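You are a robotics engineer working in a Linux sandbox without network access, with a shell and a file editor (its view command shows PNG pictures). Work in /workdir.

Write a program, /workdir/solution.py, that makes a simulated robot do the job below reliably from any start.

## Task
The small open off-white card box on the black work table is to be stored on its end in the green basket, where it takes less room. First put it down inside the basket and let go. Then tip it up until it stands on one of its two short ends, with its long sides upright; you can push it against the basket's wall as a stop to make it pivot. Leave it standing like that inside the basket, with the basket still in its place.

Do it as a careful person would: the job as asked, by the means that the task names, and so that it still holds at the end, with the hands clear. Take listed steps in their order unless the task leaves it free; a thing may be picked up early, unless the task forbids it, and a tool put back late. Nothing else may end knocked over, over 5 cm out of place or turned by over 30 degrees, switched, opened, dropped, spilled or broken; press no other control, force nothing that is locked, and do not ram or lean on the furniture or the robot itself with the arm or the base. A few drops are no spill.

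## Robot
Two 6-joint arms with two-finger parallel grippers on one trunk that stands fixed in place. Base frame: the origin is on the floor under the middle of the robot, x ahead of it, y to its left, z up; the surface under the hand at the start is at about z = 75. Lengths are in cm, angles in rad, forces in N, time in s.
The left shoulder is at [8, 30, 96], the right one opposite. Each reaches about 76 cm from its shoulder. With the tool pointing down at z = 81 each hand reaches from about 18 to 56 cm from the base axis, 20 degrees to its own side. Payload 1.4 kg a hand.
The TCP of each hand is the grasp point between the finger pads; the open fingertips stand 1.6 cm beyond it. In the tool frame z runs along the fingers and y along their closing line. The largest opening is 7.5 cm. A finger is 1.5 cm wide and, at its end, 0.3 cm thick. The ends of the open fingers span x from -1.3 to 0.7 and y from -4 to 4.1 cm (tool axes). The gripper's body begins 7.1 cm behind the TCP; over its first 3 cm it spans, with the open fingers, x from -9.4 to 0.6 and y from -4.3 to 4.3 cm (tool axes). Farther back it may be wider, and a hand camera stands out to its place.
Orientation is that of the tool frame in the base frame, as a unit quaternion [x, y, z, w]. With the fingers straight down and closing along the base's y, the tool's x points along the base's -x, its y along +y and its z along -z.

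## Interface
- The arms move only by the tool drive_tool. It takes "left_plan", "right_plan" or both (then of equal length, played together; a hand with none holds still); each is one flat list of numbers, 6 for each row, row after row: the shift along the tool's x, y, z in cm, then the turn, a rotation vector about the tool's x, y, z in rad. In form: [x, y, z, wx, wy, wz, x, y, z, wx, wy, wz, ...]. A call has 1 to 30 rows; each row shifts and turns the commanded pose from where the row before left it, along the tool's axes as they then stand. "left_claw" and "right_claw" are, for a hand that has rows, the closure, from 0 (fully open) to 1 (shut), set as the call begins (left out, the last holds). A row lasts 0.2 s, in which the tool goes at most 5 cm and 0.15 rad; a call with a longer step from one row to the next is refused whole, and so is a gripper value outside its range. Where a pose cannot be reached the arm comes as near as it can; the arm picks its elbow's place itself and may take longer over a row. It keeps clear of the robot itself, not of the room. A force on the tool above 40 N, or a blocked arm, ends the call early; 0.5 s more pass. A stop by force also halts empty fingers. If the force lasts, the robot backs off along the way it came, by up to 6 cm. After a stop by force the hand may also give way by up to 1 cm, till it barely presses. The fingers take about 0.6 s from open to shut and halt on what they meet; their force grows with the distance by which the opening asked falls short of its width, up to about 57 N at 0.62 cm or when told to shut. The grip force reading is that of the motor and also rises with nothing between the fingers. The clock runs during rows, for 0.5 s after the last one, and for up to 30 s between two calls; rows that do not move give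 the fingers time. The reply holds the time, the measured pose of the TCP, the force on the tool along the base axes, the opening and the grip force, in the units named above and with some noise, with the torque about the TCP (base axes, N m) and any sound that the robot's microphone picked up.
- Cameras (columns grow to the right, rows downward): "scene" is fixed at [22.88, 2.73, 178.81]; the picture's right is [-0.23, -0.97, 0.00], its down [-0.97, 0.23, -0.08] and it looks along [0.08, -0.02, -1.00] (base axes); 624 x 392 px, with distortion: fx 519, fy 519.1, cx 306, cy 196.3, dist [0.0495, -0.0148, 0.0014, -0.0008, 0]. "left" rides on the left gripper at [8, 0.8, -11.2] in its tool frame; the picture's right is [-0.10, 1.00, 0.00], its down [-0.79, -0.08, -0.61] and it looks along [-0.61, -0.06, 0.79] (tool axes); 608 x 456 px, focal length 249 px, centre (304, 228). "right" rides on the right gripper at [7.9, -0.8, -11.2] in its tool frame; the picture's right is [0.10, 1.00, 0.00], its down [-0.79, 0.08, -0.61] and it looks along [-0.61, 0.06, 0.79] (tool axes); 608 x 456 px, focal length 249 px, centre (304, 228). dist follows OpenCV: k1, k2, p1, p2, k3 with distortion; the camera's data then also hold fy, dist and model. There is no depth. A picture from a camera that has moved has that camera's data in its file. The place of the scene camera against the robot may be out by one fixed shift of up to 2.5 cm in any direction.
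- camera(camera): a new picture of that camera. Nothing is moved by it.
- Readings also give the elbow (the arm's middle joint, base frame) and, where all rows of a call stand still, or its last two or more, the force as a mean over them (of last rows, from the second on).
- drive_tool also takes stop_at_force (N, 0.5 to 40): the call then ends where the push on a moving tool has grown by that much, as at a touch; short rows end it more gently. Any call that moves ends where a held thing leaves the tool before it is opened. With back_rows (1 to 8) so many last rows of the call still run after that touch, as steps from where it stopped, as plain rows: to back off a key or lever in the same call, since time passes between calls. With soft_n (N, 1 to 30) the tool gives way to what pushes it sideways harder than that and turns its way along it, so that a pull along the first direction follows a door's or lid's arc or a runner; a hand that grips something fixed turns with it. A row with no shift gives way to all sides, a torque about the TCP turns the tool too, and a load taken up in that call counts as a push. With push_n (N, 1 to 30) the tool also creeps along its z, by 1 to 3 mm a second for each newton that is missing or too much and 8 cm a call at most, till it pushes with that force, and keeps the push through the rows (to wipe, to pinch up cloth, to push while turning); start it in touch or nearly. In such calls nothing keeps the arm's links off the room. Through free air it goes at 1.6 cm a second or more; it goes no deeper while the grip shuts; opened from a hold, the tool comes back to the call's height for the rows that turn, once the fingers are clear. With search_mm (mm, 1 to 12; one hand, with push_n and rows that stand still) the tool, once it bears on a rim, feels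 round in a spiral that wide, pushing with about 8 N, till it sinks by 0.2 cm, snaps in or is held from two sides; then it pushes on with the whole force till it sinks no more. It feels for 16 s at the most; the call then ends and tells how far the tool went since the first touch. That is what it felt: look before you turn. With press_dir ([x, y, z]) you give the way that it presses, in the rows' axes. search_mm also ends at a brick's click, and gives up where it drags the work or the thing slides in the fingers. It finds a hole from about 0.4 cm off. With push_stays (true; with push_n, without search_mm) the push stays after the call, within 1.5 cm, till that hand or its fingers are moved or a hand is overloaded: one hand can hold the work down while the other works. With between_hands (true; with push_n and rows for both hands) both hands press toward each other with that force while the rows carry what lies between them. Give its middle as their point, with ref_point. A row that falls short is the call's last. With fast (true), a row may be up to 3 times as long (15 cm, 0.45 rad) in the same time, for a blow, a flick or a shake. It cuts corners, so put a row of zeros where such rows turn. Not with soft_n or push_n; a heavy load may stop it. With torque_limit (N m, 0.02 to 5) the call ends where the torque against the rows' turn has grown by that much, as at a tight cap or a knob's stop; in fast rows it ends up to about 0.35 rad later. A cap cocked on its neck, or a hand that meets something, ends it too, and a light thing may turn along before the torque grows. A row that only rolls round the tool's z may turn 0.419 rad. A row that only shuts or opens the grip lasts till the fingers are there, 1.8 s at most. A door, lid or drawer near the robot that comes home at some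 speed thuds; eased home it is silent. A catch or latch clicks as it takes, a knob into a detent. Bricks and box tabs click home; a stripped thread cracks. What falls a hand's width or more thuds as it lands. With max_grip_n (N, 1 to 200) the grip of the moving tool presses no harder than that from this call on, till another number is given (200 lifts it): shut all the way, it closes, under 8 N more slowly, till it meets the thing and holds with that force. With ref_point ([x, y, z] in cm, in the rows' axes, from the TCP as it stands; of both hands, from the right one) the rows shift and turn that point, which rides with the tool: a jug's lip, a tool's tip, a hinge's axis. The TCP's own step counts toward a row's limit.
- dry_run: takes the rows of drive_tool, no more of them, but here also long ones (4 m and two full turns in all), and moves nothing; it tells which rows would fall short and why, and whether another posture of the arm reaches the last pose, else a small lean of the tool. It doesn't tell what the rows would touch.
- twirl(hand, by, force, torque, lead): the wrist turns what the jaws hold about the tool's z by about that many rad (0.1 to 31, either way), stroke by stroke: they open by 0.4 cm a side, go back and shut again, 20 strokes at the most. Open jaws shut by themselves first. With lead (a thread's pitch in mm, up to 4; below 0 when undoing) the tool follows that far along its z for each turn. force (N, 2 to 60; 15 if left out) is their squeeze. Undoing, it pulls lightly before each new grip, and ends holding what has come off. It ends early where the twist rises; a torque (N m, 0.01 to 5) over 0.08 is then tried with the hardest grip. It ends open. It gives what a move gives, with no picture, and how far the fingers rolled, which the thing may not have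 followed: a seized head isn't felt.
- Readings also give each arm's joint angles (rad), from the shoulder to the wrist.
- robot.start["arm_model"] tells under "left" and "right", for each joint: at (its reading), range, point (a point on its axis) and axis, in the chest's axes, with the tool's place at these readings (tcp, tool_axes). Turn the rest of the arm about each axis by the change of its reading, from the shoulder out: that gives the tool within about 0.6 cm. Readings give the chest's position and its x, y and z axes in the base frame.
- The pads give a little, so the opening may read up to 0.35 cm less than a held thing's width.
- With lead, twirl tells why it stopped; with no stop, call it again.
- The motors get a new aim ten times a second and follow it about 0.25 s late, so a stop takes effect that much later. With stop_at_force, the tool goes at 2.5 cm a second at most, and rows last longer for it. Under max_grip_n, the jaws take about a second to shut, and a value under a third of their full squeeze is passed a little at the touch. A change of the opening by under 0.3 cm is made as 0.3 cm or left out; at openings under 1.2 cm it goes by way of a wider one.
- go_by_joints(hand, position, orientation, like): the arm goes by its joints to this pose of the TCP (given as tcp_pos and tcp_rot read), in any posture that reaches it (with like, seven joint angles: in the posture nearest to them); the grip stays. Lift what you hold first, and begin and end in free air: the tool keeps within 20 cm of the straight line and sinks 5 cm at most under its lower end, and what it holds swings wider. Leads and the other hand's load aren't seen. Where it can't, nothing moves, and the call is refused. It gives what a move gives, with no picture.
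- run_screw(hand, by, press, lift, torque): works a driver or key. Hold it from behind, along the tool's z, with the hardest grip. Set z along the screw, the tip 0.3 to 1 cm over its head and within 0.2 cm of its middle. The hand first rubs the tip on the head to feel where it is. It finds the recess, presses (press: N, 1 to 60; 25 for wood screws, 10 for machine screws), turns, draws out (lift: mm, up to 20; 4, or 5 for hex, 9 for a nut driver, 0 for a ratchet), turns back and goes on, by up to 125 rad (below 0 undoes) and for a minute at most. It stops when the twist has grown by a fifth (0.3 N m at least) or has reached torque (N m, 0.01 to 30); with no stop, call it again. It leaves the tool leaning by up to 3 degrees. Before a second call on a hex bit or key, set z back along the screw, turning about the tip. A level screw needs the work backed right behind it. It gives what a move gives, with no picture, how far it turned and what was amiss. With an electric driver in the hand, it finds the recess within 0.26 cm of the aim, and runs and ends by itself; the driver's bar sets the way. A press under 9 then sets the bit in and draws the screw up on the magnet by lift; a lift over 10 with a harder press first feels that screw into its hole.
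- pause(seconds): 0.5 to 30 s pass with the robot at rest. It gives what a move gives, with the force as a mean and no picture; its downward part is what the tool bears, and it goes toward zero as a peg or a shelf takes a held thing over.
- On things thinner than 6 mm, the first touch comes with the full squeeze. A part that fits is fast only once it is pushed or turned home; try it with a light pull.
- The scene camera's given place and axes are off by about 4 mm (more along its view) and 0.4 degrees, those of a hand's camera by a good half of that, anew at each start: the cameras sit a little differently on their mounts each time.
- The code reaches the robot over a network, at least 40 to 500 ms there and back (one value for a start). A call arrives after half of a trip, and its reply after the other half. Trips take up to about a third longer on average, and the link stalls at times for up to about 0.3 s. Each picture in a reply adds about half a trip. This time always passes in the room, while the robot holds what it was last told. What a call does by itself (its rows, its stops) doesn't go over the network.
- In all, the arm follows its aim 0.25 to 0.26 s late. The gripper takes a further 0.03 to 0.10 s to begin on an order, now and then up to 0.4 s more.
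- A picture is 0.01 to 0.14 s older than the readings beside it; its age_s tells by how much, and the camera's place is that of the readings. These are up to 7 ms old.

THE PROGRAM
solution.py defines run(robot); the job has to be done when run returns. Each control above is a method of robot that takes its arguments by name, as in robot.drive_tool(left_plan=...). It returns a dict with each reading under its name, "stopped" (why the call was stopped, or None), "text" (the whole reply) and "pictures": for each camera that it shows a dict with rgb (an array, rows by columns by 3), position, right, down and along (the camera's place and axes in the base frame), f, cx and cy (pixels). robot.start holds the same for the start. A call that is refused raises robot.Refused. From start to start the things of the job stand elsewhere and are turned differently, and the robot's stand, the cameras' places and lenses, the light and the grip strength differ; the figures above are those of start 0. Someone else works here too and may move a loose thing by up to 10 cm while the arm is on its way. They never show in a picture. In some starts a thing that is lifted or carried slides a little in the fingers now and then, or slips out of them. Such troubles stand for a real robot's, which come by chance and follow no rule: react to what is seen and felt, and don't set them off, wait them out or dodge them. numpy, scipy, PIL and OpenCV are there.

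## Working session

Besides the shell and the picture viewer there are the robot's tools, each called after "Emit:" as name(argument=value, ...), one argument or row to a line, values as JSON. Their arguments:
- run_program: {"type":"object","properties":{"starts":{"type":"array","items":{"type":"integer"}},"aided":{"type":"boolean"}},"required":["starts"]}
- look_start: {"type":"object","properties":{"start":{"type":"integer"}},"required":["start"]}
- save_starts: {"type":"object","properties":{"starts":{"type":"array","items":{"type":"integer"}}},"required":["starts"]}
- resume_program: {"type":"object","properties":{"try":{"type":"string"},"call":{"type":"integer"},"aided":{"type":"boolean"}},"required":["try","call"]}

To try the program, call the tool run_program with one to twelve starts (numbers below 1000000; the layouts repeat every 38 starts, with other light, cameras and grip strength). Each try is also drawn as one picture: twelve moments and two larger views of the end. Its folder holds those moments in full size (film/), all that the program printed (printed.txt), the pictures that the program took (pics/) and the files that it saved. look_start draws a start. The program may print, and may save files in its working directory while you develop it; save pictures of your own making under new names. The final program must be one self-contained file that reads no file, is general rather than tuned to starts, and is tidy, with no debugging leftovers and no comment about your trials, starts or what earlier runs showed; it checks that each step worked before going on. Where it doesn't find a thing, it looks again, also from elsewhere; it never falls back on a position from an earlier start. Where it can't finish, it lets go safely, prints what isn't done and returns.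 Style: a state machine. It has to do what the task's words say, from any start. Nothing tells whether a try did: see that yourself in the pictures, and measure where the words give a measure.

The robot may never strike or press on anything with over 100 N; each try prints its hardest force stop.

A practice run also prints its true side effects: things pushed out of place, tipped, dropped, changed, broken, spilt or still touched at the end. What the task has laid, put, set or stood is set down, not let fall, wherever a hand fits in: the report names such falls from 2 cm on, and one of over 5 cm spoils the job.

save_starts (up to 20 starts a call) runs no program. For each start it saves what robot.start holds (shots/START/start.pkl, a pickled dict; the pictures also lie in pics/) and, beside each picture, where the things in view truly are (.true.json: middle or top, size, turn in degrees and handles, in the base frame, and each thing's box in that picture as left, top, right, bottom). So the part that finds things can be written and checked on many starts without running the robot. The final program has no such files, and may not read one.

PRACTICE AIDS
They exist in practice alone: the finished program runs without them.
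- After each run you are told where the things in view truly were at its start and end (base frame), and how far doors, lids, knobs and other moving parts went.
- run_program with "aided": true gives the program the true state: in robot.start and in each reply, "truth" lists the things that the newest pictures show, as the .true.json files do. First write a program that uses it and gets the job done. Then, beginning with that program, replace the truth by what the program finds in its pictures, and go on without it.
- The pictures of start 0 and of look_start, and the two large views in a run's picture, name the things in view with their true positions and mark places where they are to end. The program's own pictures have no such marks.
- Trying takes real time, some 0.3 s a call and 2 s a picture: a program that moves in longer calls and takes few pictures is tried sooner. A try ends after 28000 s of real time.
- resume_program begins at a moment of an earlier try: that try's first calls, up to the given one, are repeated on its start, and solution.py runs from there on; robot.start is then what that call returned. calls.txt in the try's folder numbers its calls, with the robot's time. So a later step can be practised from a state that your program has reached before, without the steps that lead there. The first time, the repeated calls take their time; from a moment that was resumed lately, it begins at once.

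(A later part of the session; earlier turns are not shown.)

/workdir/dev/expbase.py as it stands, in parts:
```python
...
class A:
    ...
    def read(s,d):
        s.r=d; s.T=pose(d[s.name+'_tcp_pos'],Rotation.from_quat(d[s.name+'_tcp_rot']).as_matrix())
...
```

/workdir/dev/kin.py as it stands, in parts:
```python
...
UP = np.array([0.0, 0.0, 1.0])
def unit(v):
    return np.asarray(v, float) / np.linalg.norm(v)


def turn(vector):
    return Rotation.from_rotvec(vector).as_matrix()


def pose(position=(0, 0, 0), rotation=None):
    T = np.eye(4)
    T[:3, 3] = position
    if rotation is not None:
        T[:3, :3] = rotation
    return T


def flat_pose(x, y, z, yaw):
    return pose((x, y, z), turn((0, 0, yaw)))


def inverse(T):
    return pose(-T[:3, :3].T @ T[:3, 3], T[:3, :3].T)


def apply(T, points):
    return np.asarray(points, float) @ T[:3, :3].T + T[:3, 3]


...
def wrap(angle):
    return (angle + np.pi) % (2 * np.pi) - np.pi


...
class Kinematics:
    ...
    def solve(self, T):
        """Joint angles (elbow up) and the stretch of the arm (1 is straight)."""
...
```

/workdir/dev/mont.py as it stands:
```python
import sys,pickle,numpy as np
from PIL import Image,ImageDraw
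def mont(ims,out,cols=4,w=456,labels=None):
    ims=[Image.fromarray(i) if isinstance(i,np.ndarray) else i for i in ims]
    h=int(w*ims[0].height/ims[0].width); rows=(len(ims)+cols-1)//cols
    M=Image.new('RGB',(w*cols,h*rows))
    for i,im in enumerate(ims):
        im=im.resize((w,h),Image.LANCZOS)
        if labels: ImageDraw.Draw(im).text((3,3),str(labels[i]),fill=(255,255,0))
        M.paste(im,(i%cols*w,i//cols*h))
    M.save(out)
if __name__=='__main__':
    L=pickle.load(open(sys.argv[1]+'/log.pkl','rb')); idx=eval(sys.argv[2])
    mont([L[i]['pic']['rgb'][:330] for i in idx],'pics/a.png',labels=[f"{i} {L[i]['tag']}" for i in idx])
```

View /workdir/pics/a.png

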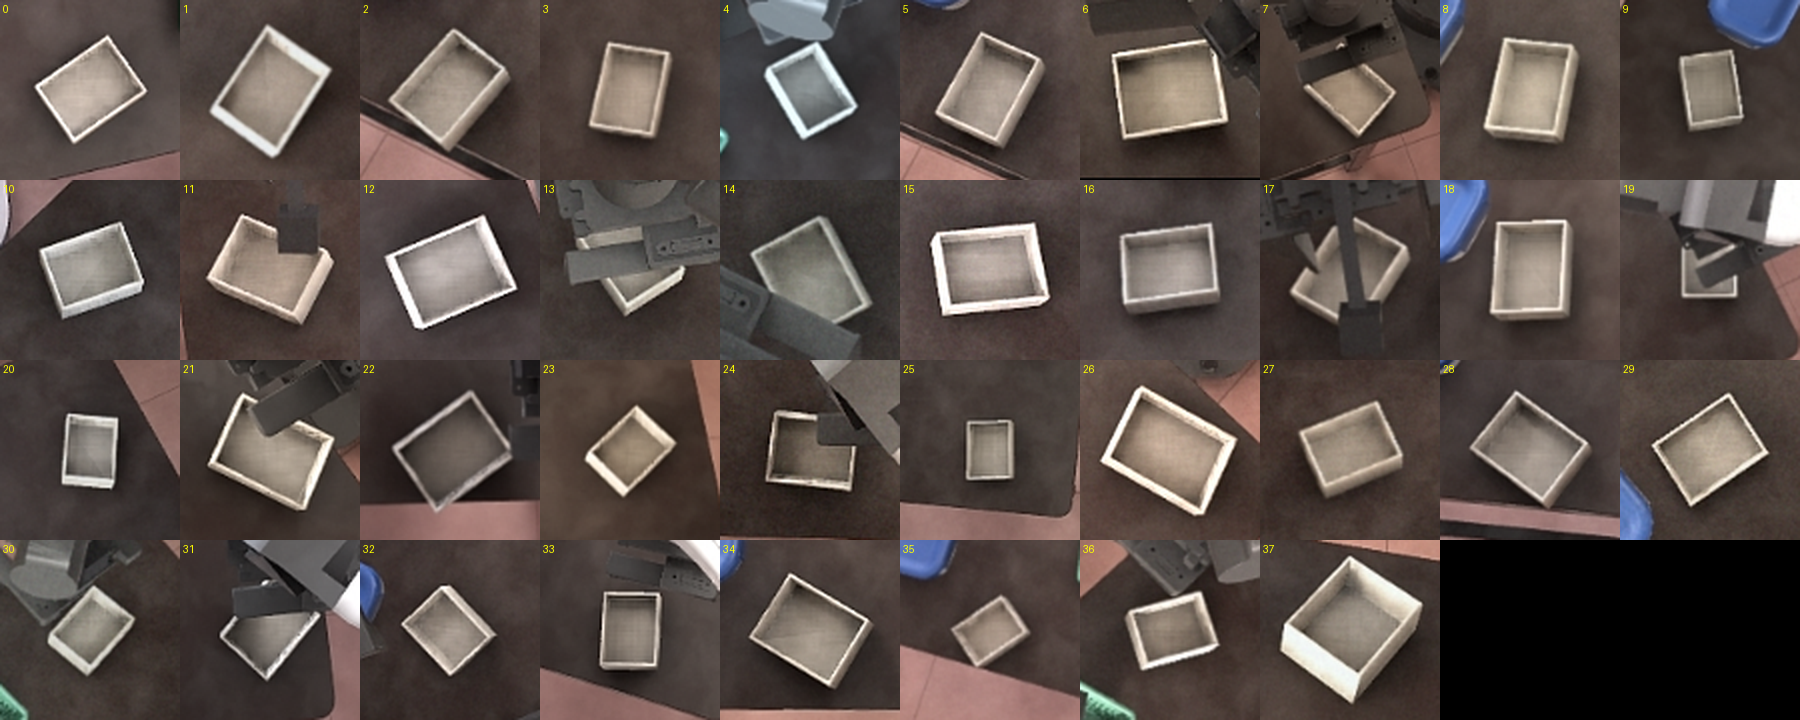

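View /workdir/pics/b.png

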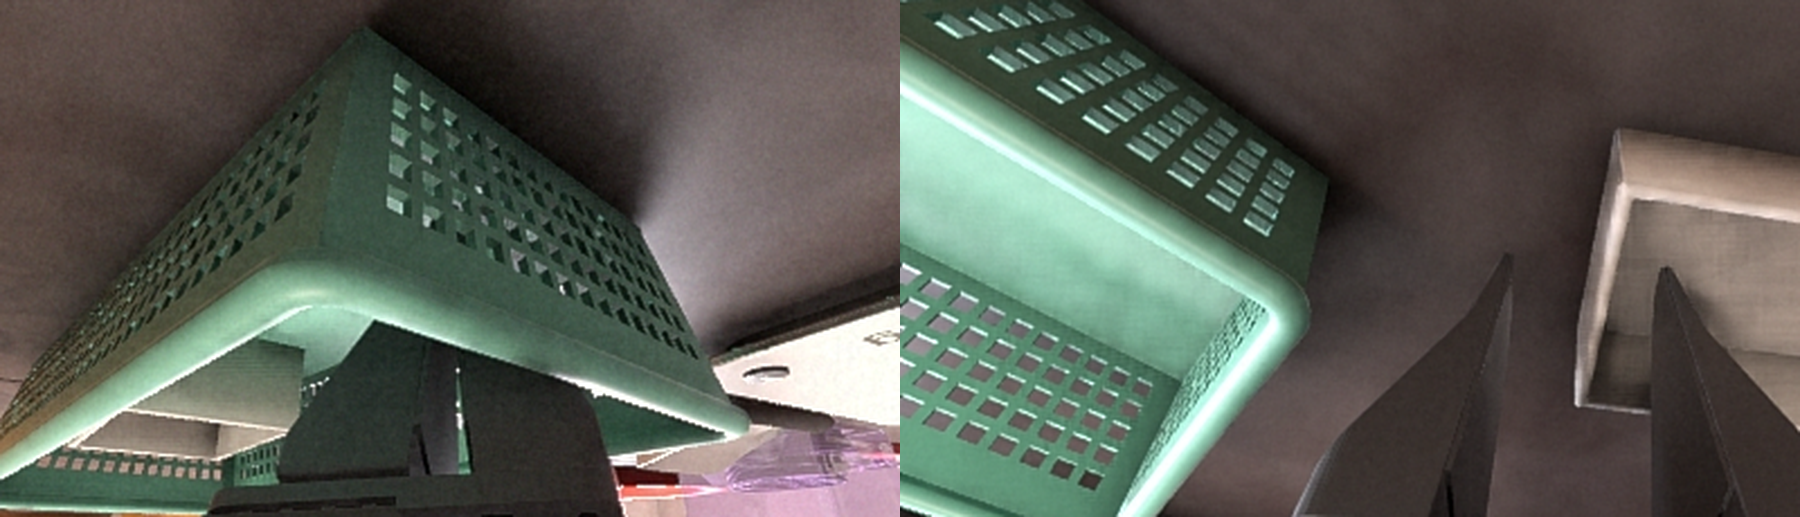

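```bash
cd /workdir; cat > dev/vis.py <<'E'
import cv2
from kin import *

TABLE_Z = 75.0
BOX_W, BOX_L, BOX_H, CARD = 6.5, 8.5, 3.5, 0.28
BASKET_W, BASKET_L, BASKET_H, RIM = 12.5, 28.0, 6.0, 0.42
FLOOR_W, FLOOR_L, FLOOR_Z = 9.5, 25.0, 0.4
TIP = 1.6


def block(width, length, bottom, top):
    return np.array([(x * width / 2, y * length / 2, z) for z in (bottom, top)
                     for x, y in ((1, 1), (-1, 1), (-1, -1), (1, -1))])


def basket_points(w=BASKET_W,l=BASKET_L,h=BASKET_H,rim=RIM,fw=0.6,bend=0.4):
    points = list(block(FLOOR_W + fw, FLOOR_L + fw, 0, 0)[:4])
    for x, y, _ in block(w - 2 * (rim + bend), l - 2 * (rim + bend), 0, 0)[:4]:
        for a in np.linspace(0, np.pi / 2, 4):
            for b in np.linspace(-np.pi / 2, np.pi * 0.75, 11):
                r = bend + rim * np.cos(b)
                points.append((x + np.sign(x) * r * np.cos(a), y + np.sign(y) * r * np.sin(a),
                               h - rim + rim * np.sin(b)))
    return np.array(points)


def gripper_parts(opening):
    """Convex pieces that cover the fingers and the body, in the tool frame."""
    parts = [np.array([(x, y, z) for x in (-9.4, 0.9) for y in (-6.3, 6.3) for z in (-6.4, -9.5)])]
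    for side in (-1, 1):
        end = [(x, side * (opening / 2 + y), TIP) for x in (-1.0, 0.6) for y in (0, 0.3)]
        root = [(x, side * (opening / 2 + y), -5.0) for x in (-6.0, 0.7) for y in (0, 2.5)]
        foot = [(x, y, -7.0) for x, y, _ in root]
        parts.append(np.array(end + root + foot))
    return parts


class Shape:
    """A thing's convex outline, its top rectangle, and the picture channel that shows it."""

    def __init__(self, points, size, channel, opening=None):
        self.points, self.size, self.channel, self.opening = points, size, channel, opening


BASKET = Shape(basket_points(), (BASKET_W, BASKET_L, BASKET_H), "green")
LYING = Shape(block(BOX_W, BOX_L, 0, BOX_H), (BOX_W, BOX_L, BOX_H), "pale",
              block(BOX_W - 2 * CARD, BOX_L - 2 * CARD, BOX_H, BOX_H)[:4])
STANDING = Shape(block(BOX_W, BOX_H, 0, BOX_L), (BOX_W, BOX_H, BOX_L), "pale")


def sample(image, pixels):
    pixels = pixels.astype(np.float32)
    return cv2.remap(image, pixels[..., 0], pixels[..., 1], cv2.INTER_LINEAR, borderValue=0)


class View:
    """One picture. A hand camera's view also estimates how far the tool's read pose is off."""

    def __init__(self, picture, tool=None, opening=0.0):
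        self.focal = np.array([picture["f"], picture.get("fy", picture["f"])])
        self.centre = np.array([picture["cx"], picture["cy"]]) - 0.5
        rgb = np.asarray(picture["rgb"], np.float32)
        self.valid = np.ones(rgb.shape[:2], np.float32)
        if picture.get("dist") is not None:
            K = np.array([[self.focal[0], 0, self.centre[0]], [0, self.focal[1], self.centre[1]], [0, 0, 1]])
            rgb, self.valid = (cv2.undistort(a, K, np.array(picture["dist"], float)) for a in (rgb, self.valid))
        self.rgb = rgb
        self.read = pose(picture["position"], np.column_stack([picture[k] for k in ("right", "down", "along")]))
        self.tool = tool
        self.pivot = (self.read if tool is None else tool)[:3, 3]
        self.error = np.zeros(3)
        self.spread = np.array([0.005, 0.005, 1.5] if tool is None else [0.06, 0.06, 0.5])
        self.knowledge = np.diag(self.spread ** -2.0)
        if tool is not None:
            for part in gripper_parts(opening):
                self.hide(apply(tool, part))
        red, green, blue = cv2.split(cv2.GaussianBlur(rgb, (0, 0), 0.6) + 8)
        greenness = (green - red) / (green + red)
        leafy = np.minimum(greenness, 0.08 + 2 * (green - blue) / (green + blue))
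        self.channels = {"green": 5 * np.clip(leafy, -0.03, 0.17),
                         "pale": np.log(red + green + blue) - 8 * np.clip(greenness - 0.05, 0, 0.13)}

    def correction(self, error=None):
        """The motion that takes the read pose of the camera to its estimated one."""
        error = self.error if error is None else error
        R = turn((error[0], error[1], 0))
        return pose(self.pivot - R @ self.pivot + UP * error[2], R)

    def project(self, points, error=None):
        local = apply(inverse(self.correction(error) @ self.read), points)
        return local[..., :2] / np.maximum(local[..., 2:], 0.5) * self.focal + self.centre

    def hide(self, points, margin=4):
        hull = cv2.convexHull(np.clip(self.project(points), -5000, 5000).astype(np.int32))
        cv2.fillConvexPoly(self.valid, hull, 0)
        cv2.polylines(self.valid, [hull], True, 0, 2 * margin)

    def search(self, shape, centre, radius, height, yaws):
        """Best (score, pose) of the shape's top rectangle, on a grid around a point."""
        width, length, tall = shape.size
        is_basket = shape is BASKET
        cell = 0.5 if is_basket else 0.25
        n = int((radius + length / 2 + 2) / cell)
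        grid = np.dstack(np.meshgrid(*[np.arange(-n, n + 1) * cell] * 2) + (np.zeros((2 * n + 1,) * 2),))
        within = np.hypot(grid[..., 0], grid[..., 1]) <= radius
        image = self.channels[shape.channel]
        inset, gap = (0.8, 1.2) if is_basket else (0.15, 0.75)
        results = []
        for yaw in yaws:
            frame = flat_pose(centre[0], centre[1], height, yaw)
            pixels = [self.project(apply(frame, grid + UP * z)) for z in (tall, 0)]
            top, foot = (sample(image, p) for p in pixels)
            seen = (sample(self.valid, pixels[0]) > 0.99).astype(np.float32)
            seen_below = sample(self.valid, pixels[1]) > 0.99
            outside = np.where(seen_below, np.minimum(top, foot), top)
            edge = top if is_basket else cv2.dilate(top, np.ones((2, 2), np.uint8) )
            sides = []
            for axis, half, along in ((1, width / 2, length), (0, length / 2, width)):
                run = int(along * 0.4 / cell) * 2 + 1
                kernel = (1, run) if axis == 1 else (run, 1)
                for sign in (-1, 1):
                    near, far = (-sign * int(round(d / cell)) for d in (half - inset, half + gap))
                    weight = np.roll(seen, near, axis) * np.roll(seen, far, axis)
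                    step = np.clip(np.roll(edge, near, axis) - np.roll(outside, far, axis), -0.5, 1.0)
                    share = cv2.blur(weight, kernel)
                    sides.append((cv2.blur(step * weight, kernel) + 0.3 * 0.15) / (share + 0.3))
            score = 0.5 * (np.mean(sides, axis=0) + np.min(sides, axis=0))
            score = np.where(within, score, -1)
            best = np.unravel_index(np.argmax(score), score.shape)
            results.append((float(score[best]), frame @ pose(grid[best])))
        return sorted(results, key=lambda r: -r[0])

    def outline(self, shape, T):
        """Points of the shape's edges, in its own frame, and the picture normals that lead off them."""
        pixels = self.project(apply(T, shape.points))
        ring = cv2.convexHull(pixels.astype(np.float32), returnPoints=False).ravel()
        loops = [(shape.points[ring], 1)] + ([] if shape.opening is None else [(shape.opening, -1)])
        points, normals, outer = [], [], []
        for loop, sense in loops:
            corners = self.project(apply(T, loop))
            for i in range(len(loop)):
                run = corners[i] - corners[i - 1]
                count = min(int(np.linalg.norm(run) / 4), 40)
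                if count < 2:
                    continue
                normal = unit((run[1], -run[0]))
                normal *= sense * np.sign(normal @ (corners[i] - corners.mean(axis=0)))
                for f in np.linspace(0.08, 0.92, count):
                    points.append(loop[i - 1] + f * (loop[i] - loop[i - 1]))
                    normals.append(normal)
                    outer.append(sense > 0)
        return np.array(points).reshape(-1, 3), np.array(normals).reshape(-1, 2), np.array(outer, bool)

    def edges(self, shape, T, reach):
        """Seeks the picture's edge across each outline point; gives its offset and its strength."""
        points, normals, outer = self.outline(shape, T)
        if not len(points):
            return points, normals, np.zeros((0, 2)), np.zeros(0), np.zeros(0, bool), outer
        pixels = self.project(apply(T, points))
        offsets = np.arange(-reach - 1.5, reach + 1.6, 0.5)
        lines = pixels[:, None] + offsets[:, None] * normals[:, None]
        values = sample(self.channels[shape.channel], lines)
        clear = sample(self.valid, lines) > 0.99
        fall = (values[:, :-4] - values[:, 4:]) * (clear[:, :-4] & clear[:, 4:])
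        offsets = offsets[2:-2]
        pick = 1 + np.argmax((fall * (1 - 0.5 * (offsets / reach) ** 2))[:, 1:-1], axis=1)
        before, strength, after = (fall[np.arange(len(pick)), pick + i] for i in (-1, 0, 1))
        shift = np.clip((before - after) / np.minimum(2 * (before - 2 * strength + after), -1e-6), -1, 1)
        found = pixels + (offsets[pick] + 0.5 * shift)[:, None] * normals
        middle = clear.shape[1] // 2
        return points, normals, found, strength, clear[:, middle - 4:middle + 5].all(axis=1), outer

    def fit(self, shape, T):
        """Fits the shape's place and the camera's error to the edges; the view is left as it was."""
        prior, knowledge = self.error, self.knowledge
        scale = self.focal[0] / np.linalg.norm(T[:3, 3] - self.read[:3, 3])
        normal_matrix = np.eye(6)
        for reach_cm in (1.2, 0.9, 0.6, 0.45, 0.3, 0.25, 0.2, 0.2):
            reach = float(np.ceil(max(reach_cm * scale, 2.0)))
            points, normals, found, strength, seen, outer = self.edges(shape, T, reach)
            weight = seen * np.clip(strength / 0.25, 0, 1) ** 2 * np.where(outer, 1, 0.3 * (reach_cm < 0.5))
            if weight.sum() < 6:
                break

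            def residuals(v):
                pixels = self.project(apply(T @ flat_pose(v[0], v[1], 0, v[2]), points), self.error + v[3:])
                return np.sum((pixels - found) * normals, axis=1)

            base = residuals(np.zeros(6))
            J = np.column_stack([(residuals(d) - base) / 1e-4 for d in np.eye(6) * 1e-4])
            step = np.zeros(6)
            for _ in range(4):
                w = weight / (1 + ((base + J @ step) / (0.3 * reach)) ** 2) ** 2 / (1.5 + 0.4 * reach) ** 2
                normal_matrix = J.T @ (J * w[:, None]) + np.diag([0.5, 0.5, 5, 0, 0, 0])
                normal_matrix[3:, 3:] += knowledge
                pull = np.r_[0, 0, 0, knowledge @ (self.error - prior)]
                step = -np.linalg.solve(normal_matrix, J.T @ (w * base) + pull)
            T = T @ flat_pose(step[0], step[1], 0, step[2])
            self.error = self.error + step[3:]
        points, normals, found, strength, seen, outer = self.edges(shape, T, 3.0)
        miss = np.abs(np.sum((self.project(apply(T, points)) - found) * normals, axis=1))
        good = (miss < 1.3) & (strength > 0.1)
        result = Fit(shape, T, self.error, np.linalg.inv(np.linalg.inv(normal_matrix)[3:, 3:]),
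                     (good & seen & outer).sum() / max((seen & outer).sum(), 10),
                     (seen & outer).sum() / max(outer.sum(), 1))
        result.inner=(good & seen & ~outer).sum() / max((seen & ~outer).sum(), 10)
        result.rms=np.sqrt(np.mean(miss[good&seen&outer]**2)) if (good&seen&outer).any() else 9
        self.error = prior
        return result

    def accept(self, fit):
        self.error, self.knowledge = fit.error, fit.knowledge


class Fit:
    def __init__(self, shape, T, error, knowledge, support, seen):
        self.shape, self.T, self.error, self.knowledge = shape, T, error, knowledge
        self.support, self.seen = support, seen
E
cat > dev/tools.py <<'E'
import sys; sys.path.insert(0,'dev')
from vis import *
import pickle,json,time
from mont import mont
def truth(s):
    T={}
    for c in ('scene','left','right'):
        for t in json.load(open(f'shots/{s}/pics/000_{c}.true.json'))['things']:
            if 'centre' in t and t['name'] in('small white box','green basket'): T[t['name']]=t
    return P(T['small white box']),P(T['green basket'])
def P(t): return flat_pose(*t['centre'][:2],t['foot_top_z'][0],np.radians(t['yaw']))
def yaw_of(T): return np.arctan2(T[1,0],T[0,0])
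def diff(A,B): return np.r_[A[:2,3]-B[:2,3],np.degrees(wrap(2*(yaw_of(A)-yaw_of(B)))/2)]
def draw(v,fits,z=2):
    im=cv2.resize((v.rgb*(0.6+0.4*v.valid[...,None])).astype(np.uint8),None,fx=z,fy=z,interpolation=cv2.INTER_CUBIC)
    e=v.error
    for f in fits:
        v.error=f.error
        pts,_,_=v.outline(f.shape,f.T)
        for p in v.project(apply(f.T,pts)): cv2.circle(im,tuple(int(x) for x in np.round((p+.5)*z-.5)),1,(255,0,0) if f.shape is BASKET else (0,80,255),-1)
    v.error=e
    return im
np.set_printoptions(precision=2,suppress=True,linewidth=200)
E
cat > dev/t_v1.py <<'E'
from tools import *
yaws=np.radians(np.arange(0,180,7.5))
for s in range(38):
    d=pickle.load(open(f'shots/{s}/start.pkl','rb')); B,S=truth(s)
    t=time.time(); v=View(d['pictures']['scene'])
    r=v.search(BASKET,(40,0),42,TABLE_Z,yaws); f=v.fit(BASKET,r[0][1]); v.accept(f)
    rb=v.search(LYING,(40,5),42,TABLE_Z,yaws); g=v.fit(LYING,rb[0][1])
    other=[x[0] for x in rb if np.linalg.norm(x[1][:2,3]-rb[0][1][:2,3])>4]
    print(s,'%.2f'%r[0][0],diff(f.T,S),'%.1f sup %.2f'%(f.error[2],f.support),'| %.2f (%.2f)'%(rb[0][0],other[0] if other else 0),diff(g.T,B),'sup %.2f in %.2f'%(g.support,g.inner),'%.1fs'%(time.time()-t))
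E
cd /workdir; PYTHONPATH=dev python3 dev/t_v1.py
```

```text
Traceback (most recent call last):
  File "/workdir/dev/t_v1.py", line 1, in <module>
    from tools import *
  File "/workdir/dev/tools.py", line 2, in <module>
    from vis import *
  File "/workdir/dev/vis.py", line 1, in <module>
    import cv2
ModuleNotFoundError: No module named 'cv2'
```

```bash
cd /workdir; python3 dev/t_v1.py
```

```text
0 0.66 [-0.06 -0.34  2.84] -0.2 sup 0.44 | 0.76 (0.45) [-0.36 -0.46 -0.33] sup 0.94 in 1.00 1.4s
1 0.64 [-0.5  -0.43  0.48] -0.1 sup 0.55 | 0.77 (0.36) [-0.87 -0.18 -0.27] sup 0.51 in 0.50 1.0s
2 0.64 [ 0.14  0.49 -0.49] -0.9 sup 0.85 | 0.77 (0.54) [ 0.41  0.18 -0.02] sup 0.79 in 0.56 1.0s
3 0.61 [0.6  1.2  0.46] -0.7 sup 0.75 | 0.71 (0.52) [ 0.1   0.8  -0.15] sup 1.00 in 0.53 0.9s
4 0.53 [ 1.09  0.31 -0.36] 0.1 sup 0.66 | 0.80 (0.00) [ 0.15  0.46 -2.86] sup 0.77 in 0.54 0.9s
5 0.61 [ 0.04  0.34 -0.14] -0.3 sup 0.57 | 0.75 (0.53) [-0.04  0.22  0.1 ] sup 0.97 in 0.62 0.9s
6 0.43 [-0.04 -1.22  2.08] -0.4 sup 0.47 | 0.71 (0.58) [ 0.06 -0.23  0.6 ] sup 0.93 in 0.95 1.1s
7 0.41 [-0.12 -1.29  3.22] -0.1 sup 0.50 | 0.54 (0.49) [ 29.63 -53.14  72.22] sup 0.38 in 0.21 1.3s
8 0.68 [-0.89 -0.87 -0.68] -0.1 sup 0.46 | 0.73 (0.52) [0.1  0.33 0.73] sup 0.84 in 0.62 1.3s
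9 0.42 [ 1.86  0.03 -1.01] 0.0 sup 0.51 | 0.80 (0.47) [1.33 0.53 1.49] sup 0.96 in 0.84 1.0s
10 0.28 [ 0.53  0.46 -0.25] -0.0 sup 0.44 | 0.80 (0.41) [ 0.88 -0.1  -0.48] sup 1.00 in 0.82 0.9s
11 0.31 [ 0.14 -0.17 -0.73] -0.7 sup 0.39 | 0.57 (0.37) [-0.7   0.59  0.26] sup 0.68 in 0.78 1.0s
12 0.69 [-0.3   0.04 -0.37] -0.0 sup 0.51 | 0.80 (0.36) [ 0.76 -0.33 -0.47] sup 0.93 in 0.72 1.3s
13 0.26 [ 0.97  0.47 -0.2 ] -0.0 sup 0.51 | 0.43 (0.34) [ 31.77 -36.37  76.82] sup 0.41 in 0.00 1.3s
14 0.45 [ 0.92 -0.18  3.96] -0.1 sup 0.34 | 0.54 (0.36) [0.   0.05 0.43] sup 0.67 in 0.58 1.2s
15 0.71 [-0.58  0.17  3.67] -0.3 sup 0.31 | 0.80 (0.30) [-0.07  0.06 -0.36] sup 0.98 in 0.71 1.2s
16 0.62 [ 0.13  0.26 -0.45] -1.0 sup 0.87 | 0.78 (0.57) [-0.38  0.08 -0.63] sup 1.00 in 0.65 1.2s
17 0.73 [ 0.93 -1.69 -0.36] 0.1 sup 0.85 | 0.67 (0.38) [ 0.66 -0.7  -2.22] sup 0.74 in 0.55 1.0s
18 0.40 [-1.06 -0.57  0.16] -0.0 sup 0.35 | 0.70 (0.47) [ 0.   -0.02  1.03] sup 0.76 in 0.69 0.9s
19 0.24 [ 0.19 -2.82 -0.07] -0.0 sup 0.38 | 0.47 (0.46) [ 31.84 -45.34 -49.93] sup 0.32 in 0.08 1.0s
20 0.67 [ 0.24  0.13 -0.05] -0.0 sup 0.51 | 0.80 (0.32) [-0.19  1.51 -0.34] sup 1.00 in 0.67 1.0s
21 0.74 [ 0.01 -2.43 -0.16] -0.1 sup 0.49 | 0.56 (0.43) [ 0.51 -1.22 -0.04] sup 0.88 in 0.64 1.0s
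22 0.73 [ 0.28 -1.67 -0.13] -0.0 sup 0.49 | 0.74 (0.44) [-0.5  -0.06 -3.37] sup 0.66 in 0.71 0.9s
23 0.66 [0.09 0.85 3.61] -0.2 sup 0.41 | 0.80 (0.38) [ 0.09  0.98 -0.35] sup 0.89 in 0.46 1.2s
24 0.26 [-0.07  0.37  3.49] -0.2 sup 0.31 | 0.63 (0.43) [-0.2   0.1   0.77] sup 0.75 in 0.44 1.0s
25 0.39 [ 0.77  0.88 -4.03] -0.1 sup 0.56 | 0.67 (0.47) [0.36 0.86 1.27] sup 0.87 in 0.80 1.1s
26 0.59 [ 0.42 -1.22  0.62] -0.2 sup 0.52 | 0.80 (0.42) [-0.28  0.15  0.63] sup 0.62 in 0.60 1.0s
27 0.46 [ 0.89  0.12 -2.74] -0.2 sup 0.50 | 0.76 (0.45) [ 0.79 -0.39  0.65] sup 1.00 in 0.50 1.1s
28 0.43 [ 0.47 -1.83  3.46] -0.3 sup 0.35 | 0.78 (0.52) [ 0.5  -0.96 -0.5 ] sup 0.92 in 0.69 1.2s
29 0.71 [ 0.65 -0.03  0.23] -0.1 sup 0.56 | 0.72 (0.40) [ 0.15 -0.38 -0.24] sup 1.00 in 0.58 1.2s
30 0.50 [-0.17 -0.3   4.91] -0.1 sup 0.31 | 0.79 (0.43) [-0.27 -0.95 -0.86] sup 1.00 in 0.56 1.3s
31 0.57 [0.6  0.05 3.62] -0.1 sup 0.46 | 0.51 (0.42) [0.74 0.24 0.4 ] sup 0.64 in 0.44 1.2s
32 0.64 [ 0.99 -0.34 -0.9 ] -0.5 sup 0.63 | 0.80 (0.40) [ 0.63  0.47 -0.13] sup 1.00 in 0.68 1.3s
33 0.21 [-1.29  3.23  0.17] 0.0 sup 0.33 | 0.74 (0.51) [ 0.95 -1.13 -0.41] sup 0.96 in 0.89 1.3s
34 0.76 [0.15 1.16 2.34] -1.0 sup 0.56 | 0.74 (0.52) [ 0.24  1.16 -0.07] sup 1.00 in 0.81 1.3s
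35 0.55 [ 0.85  0.17 -3.69] -0.2 sup 0.50 | 0.76 (0.44) [ 0.91 -0.41  1.11] sup 0.88 in 0.55 1.1s
36 0.51 [ 0.39 -0.05  0.5 ] 0.2 sup 0.58 | 0.80 (0.00) [-0.36  0.35 -3.91] sup 0.86 in 0.61 0.9s
37 0.73 [1.01 1.14 0.23] -3.0 sup 0.97 | 0.79 (0.44) [1.04 0.5  0.54] sup 0.96 in 0.60 1.1s
```

```bash
cd /workdir; ls dev runs | head -80; cat dev/vis.py
```

```text
dev:
enum.txt
exp1.py
exp2.py
exp3.py
exp3_ok.py
exp3base.py
expbase.py
kin.py
model0.py
mont.py
t_k.py
t_kin.py
t_v1.py
tools.py
vis.py

runs:
003_start0
004_start0
005_start0
006_start0
007_start0
008_start0
009_start0
010_start0
011_start0
import cv2
from kin import *

TABLE_Z = 75.0
BOX_W, BOX_L, BOX_H, CARD = 6.5, 8.5, 3.5, 0.28
BASKET_W, BASKET_L, BASKET_H, RIM = 12.5, 28.0, 6.0, 0.42
FLOOR_W, FLOOR_L, FLOOR_Z = 9.5, 25.0, 0.4
TIP = 1.6


def block(width, length, bottom, top):
    return np.array([(x * width / 2, y * length / 2, z) for z in (bottom, top)
                     for x, y in ((1, 1), (-1, 1), (-1, -1), (1, -1))])


def basket_points(w=BASKET_W,l=BASKET_L,h=BASKET_H,rim=RIM,fw=0.6,bend=0.4):
    points = list(block(FLOOR_W + fw, FLOOR_L + fw, 0, 0)[:4])
    for x, y, _ in block(w - 2 * (rim + bend), l - 2 * (rim + bend), 0, 0)[:4]:
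        for a in np.linspace(0, np.pi / 2, 4):
            for b in np.linspace(-np.pi / 2, np.pi * 0.75, 11):
                r = bend + rim * np.cos(b)
                points.append((x + np.sign(x) * r * np.cos(a), y + np.sign(y) * r * np.sin(a),
                               h - rim + rim * np.sin(b)))
    return np.array(points)


def gripper_parts(opening):
    """Convex pieces that cover the fingers and the body, in the tool frame."""
    parts = [np.array([(x, y, z) for x in (-9.4, 0.9) for y in (-6.3, 6.3) for z in (-6.4, -9.5)])]
    for side in (-1, 1):
        end = [(x, side * (opening / 2 + y), TIP) for x in (-1.0, 0.6) for y in (0, 0.3)]
        root = [(x, side * (opening / 2 + y), -5.0) for x in (-6.0, 0.7) for y in (0, 2.5)]
        foot = [(x, y, -7.0) for x, y, _ in root]
        parts.append(np.array(end + root + foot))
    return parts


class Shape:
    """A thing's convex outline, its top rectangle, and the picture channel that shows it."""

    def __init__(self, points, size, channel, opening=None):
        self.points, self.size, self.channel, self.opening = points, size, channel, opening


BASKET = Shape(basket_points(), (BASKET_W, BASKET_L, BASKET_H), "green")
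LYING = Shape(block(BOX_W, BOX_L, 0, BOX_H), (BOX_W, BOX_L, BOX_H), "pale",
              block(BOX_W - 2 * CARD, BOX_L - 2 * CARD, BOX_H, BOX_H)[:4])
STANDING = Shape(block(BOX_W, BOX_H, 0, BOX_L), (BOX_W, BOX_H, BOX_L), "pale")


def sample(image, pixels):
    pixels = pixels.astype(np.float32)
    return cv2.remap(image, pixels[..., 0], pixels[..., 1], cv2.INTER_LINEAR, borderValue=0)


class View:
    """One picture. A hand camera's view also estimates how far the tool's read pose is off."""

    def __init__(self, picture, tool=None, opening=0.0):
        self.focal = np.array([picture["f"], picture.get("fy", picture["f"])])
        self.centre = np.array([picture["cx"], picture["cy"]]) - 0.5
        rgb = np.asarray(picture["rgb"], np.float32)
        self.valid = np.ones(rgb.shape[:2], np.float32)
        if picture.get("dist") is not None:
            K = np.array([[self.focal[0], 0, self.centre[0]], [0, self.focal[1], self.centre[1]], [0, 0, 1]])
            rgb, self.valid = (cv2.undistort(a, K, np.array(picture["dist"], float)) for a in (rgb, self.valid))
        self.rgb = rgb
        self.read = pose(picture["position"], np.column_stack([picture[k] for k in ("right", "down", "along")]))
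        self.tool = tool
        self.pivot = (self.read if tool is None else tool)[:3, 3]
        self.error = np.zeros(3)
        self.spread = np.array([0.005, 0.005, 1.5] if tool is None else [0.06, 0.06, 0.5])
        self.knowledge = np.diag(self.spread ** -2.0)
        if tool is not None:
            for part in gripper_parts(opening):
                self.hide(apply(tool, part))
        red, green, blue = cv2.split(cv2.GaussianBlur(rgb, (0, 0), 0.6) + 8)
        greenness = (green - red) / (green + red)
        leafy = np.minimum(greenness, 0.08 + 2 * (green - blue) / (green + blue))
        self.channels = {"green": 5 * np.clip(leafy, -0.03, 0.17),
                         "pale": np.log(red + green + blue) - 8 * np.clip(greenness - 0.05, 0, 0.13)}

    def correction(self, error=None):
        """The motion that takes the read pose of the camera to its estimated one."""
        error = self.error if error is None else error
        R = turn((error[0], error[1], 0))
        return pose(self.pivot - R @ self.pivot + UP * error[2], R)

    def project(self, points, error=None):
        local = apply(inverse(self.correction(error) @ self.read), points)
        return local[..., :2] / np.maximum(local[..., 2:], 0.5) * self.focal + self.centre

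    def hide(self, points, margin=4):
        hull = cv2.convexHull(np.clip(self.project(points), -5000, 5000).astype(np.int32))
        cv2.fillConvexPoly(self.valid, hull, 0)
        cv2.polylines(self.valid, [hull], True, 0, 2 * margin)

    def search(self, shape, centre, radius, height, yaws):
        """Best (score, pose) of the shape's top rectangle, on a grid around a point."""
        width, length, tall = shape.size
        is_basket = shape is BASKET
        cell = 0.5 if is_basket else 0.25
        n = int((radius + length / 2 + 2) / cell)
        grid = np.dstack(np.meshgrid(*[np.arange(-n, n + 1) * cell] * 2) + (np.zeros((2 * n + 1,) * 2),))
        within = np.hypot(grid[..., 0], grid[..., 1]) <= radius
        image = self.channels[shape.channel]
        inset, gap = (0.8, 1.2) if is_basket else (0.15, 0.75)
        results = []
        for yaw in yaws:
            frame = flat_pose(centre[0], centre[1], height, yaw)
            pixels = [self.project(apply(frame, grid + UP * z)) for z in (tall, 0)]
            top, foot = (sample(image, p) for p in pixels)
            seen = (sample(self.valid, pixels[0]) > 0.99).astype(np.float32)
            seen_below = sample(self.valid, pixels[1]) > 0.99
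            outside = np.where(seen_below, np.minimum(top, foot), top)
            edge = top if is_basket else cv2.dilate(top, np.ones((2, 2), np.uint8) )
            sides = []
            for axis, half, along in ((1, width / 2, length), (0, length / 2, width)):
                run = int(along * 0.4 / cell) * 2 + 1
                kernel = (1, run) if axis == 1 else (run, 1)
                for sign in (-1, 1):
                    near, far = (-sign * int(round(d / cell)) for d in (half - inset, half + gap))
                    weight = np.roll(seen, near, axis) * np.roll(seen, far, axis)
                    step = np.clip(np.roll(edge, near, axis) - np.roll(outside, far, axis), -0.5, 1.0)
                    share = cv2.blur(weight, kernel)
                    sides.append((cv2.blur(step * weight, kernel) + 0.3 * 0.15) / (share + 0.3))
            score = 0.5 * (np.mean(sides, axis=0) + np.min(sides, axis=0))
            score = np.where(within, score, -1)
            best = np.unravel_index(np.argmax(score), score.shape)
            results.append((float(score[best]), frame @ pose(grid[best])))
        return sorted(results, key=lambda r: -r[0])

    def outline(self, shape, T):
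        """Points of the shape's edges, in its own frame, and the picture normals that lead off them."""
        pixels = self.project(apply(T, shape.points))
        ring = cv2.convexHull(pixels.astype(np.float32), returnPoints=False).ravel()
        loops = [(shape.points[ring], 1)] + ([] if shape.opening is None else [(shape.opening, -1)])
        points, normals, outer = [], [], []
        for loop, sense in loops:
            corners = self.project(apply(T, loop))
            for i in range(len(loop)):
                run = corners[i] - corners[i - 1]
                count = min(int(np.linalg.norm(run) / 4), 40)
                if count < 2:
                    continue
                normal = unit((run[1], -run[0]))
                normal *= sense * np.sign(normal @ (corners[i] - corners.mean(axis=0)))
                for f in np.linspace(0.08, 0.92, count):
                    points.append(loop[i - 1] + f * (loop[i] - loop[i - 1]))
                    normals.append(normal)
                    outer.append(sense > 0)
        return np.array(points).reshape(-1, 3), np.array(normals).reshape(-1, 2), np.array(outer, bool)

    def edges(self, shape, T, reach):
        """Seeks the picture's edge across each outline point; gives its offset and its strength."""
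        points, normals, outer = self.outline(shape, T)
        if not len(points):
            return points, normals, np.zeros((0, 2)), np.zeros(0), np.zeros(0, bool), outer
        pixels = self.project(apply(T, points))
        offsets = np.arange(-reach - 1.5, reach + 1.6, 0.5)
        lines = pixels[:, None] + offsets[:, None] * normals[:, None]
        values = sample(self.channels[shape.channel], lines)
        clear = sample(self.valid, lines) > 0.99
        fall = (values[:, :-4] - values[:, 4:]) * (clear[:, :-4] & clear[:, 4:])
        offsets = offsets[2:-2]
        pick = 1 + np.argmax((fall * (1 - 0.5 * (offsets / reach) ** 2))[:, 1:-1], axis=1)
        before, strength, after = (fall[np.arange(len(pick)), pick + i] for i in (-1, 0, 1))
        shift = np.clip((before - after) / np.minimum(2 * (before - 2 * strength + after), -1e-6), -1, 1)
        found = pixels + (offsets[pick] + 0.5 * shift)[:, None] * normals
        middle = clear.shape[1] // 2
        return points, normals, found, strength, clear[:, middle - 4:middle + 5].all(axis=1), outer

    def fit(self, shape, T):
        """Fits the shape's place and the camera's error to the edges; the view is left as it was."""
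        prior, knowledge = self.error, self.knowledge
        scale = self.focal[0] / np.linalg.norm(T[:3, 3] - self.read[:3, 3])
        normal_matrix = np.eye(6)
        for reach_cm in (1.2, 0.9, 0.6, 0.45, 0.3, 0.25, 0.2, 0.2):
            reach = float(np.ceil(max(reach_cm * scale, 2.0)))
            points, normals, found, strength, seen, outer = self.edges(shape, T, reach)
            weight = seen * np.clip(strength / 0.25, 0, 1) ** 2 * np.where(outer, 1, 0.3 * (reach_cm < 0.5))
            if weight.sum() < 6:
                break

            def residuals(v):
                pixels = self.project(apply(T @ flat_pose(v[0], v[1], 0, v[2]), points), self.error + v[3:])
                return np.sum((pixels - found) * normals, axis=1)

            base = residuals(np.zeros(6))
            J = np.column_stack([(residuals(d) - base) / 1e-4 for d in np.eye(6) * 1e-4])
            step = np.zeros(6)
            for _ in range(4):
                w = weight / (1 + ((base + J @ step) / (0.3 * reach)) ** 2) ** 2 / (1.5 + 0.4 * reach) ** 2
                normal_matrix = J.T @ (J * w[:, None]) + np.diag([0.5, 0.5, 5, 0, 0, 0])
                normal_matrix[3:, 3:] += knowledge
                pull = np.r_[0, 0, 0, knowledge @ (self.error - prior)]
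                step = -np.linalg.solve(normal_matrix, J.T @ (w * base) + pull)
            T = T @ flat_pose(step[0], step[1], 0, step[2])
            self.error = self.error + step[3:]
        points, normals, found, strength, seen, outer = self.edges(shape, T, 3.0)
        miss = np.abs(np.sum((self.project(apply(T, points)) - found) * normals, axis=1))
        good = (miss < 1.3) & (strength > 0.1)
        result = Fit(shape, T, self.error, np.linalg.inv(np.linalg.inv(normal_matrix)[3:, 3:]),
                     (good & seen & outer).sum() / max((seen & outer).sum(), 10),
                     (seen & outer).sum() / max(outer.sum(), 1))
        result.inner=(good & seen & ~outer).sum() / max((seen & ~outer).sum(), 10)
        result.rms=np.sqrt(np.mean(miss[good&seen&outer]**2)) if (good&seen&outer).any() else 9
        self.error = prior
        return result

    def accept(self, fit):
        self.error, self.knowledge = fit.error, fit.knowledge


class Fit:
    def __init__(self, shape, T, error, knowledge, support, seen):
        self.shape, self.T, self.error, self.knowledge = shape, T, error, knowledge
        self.support, self.seen = support, seen
```

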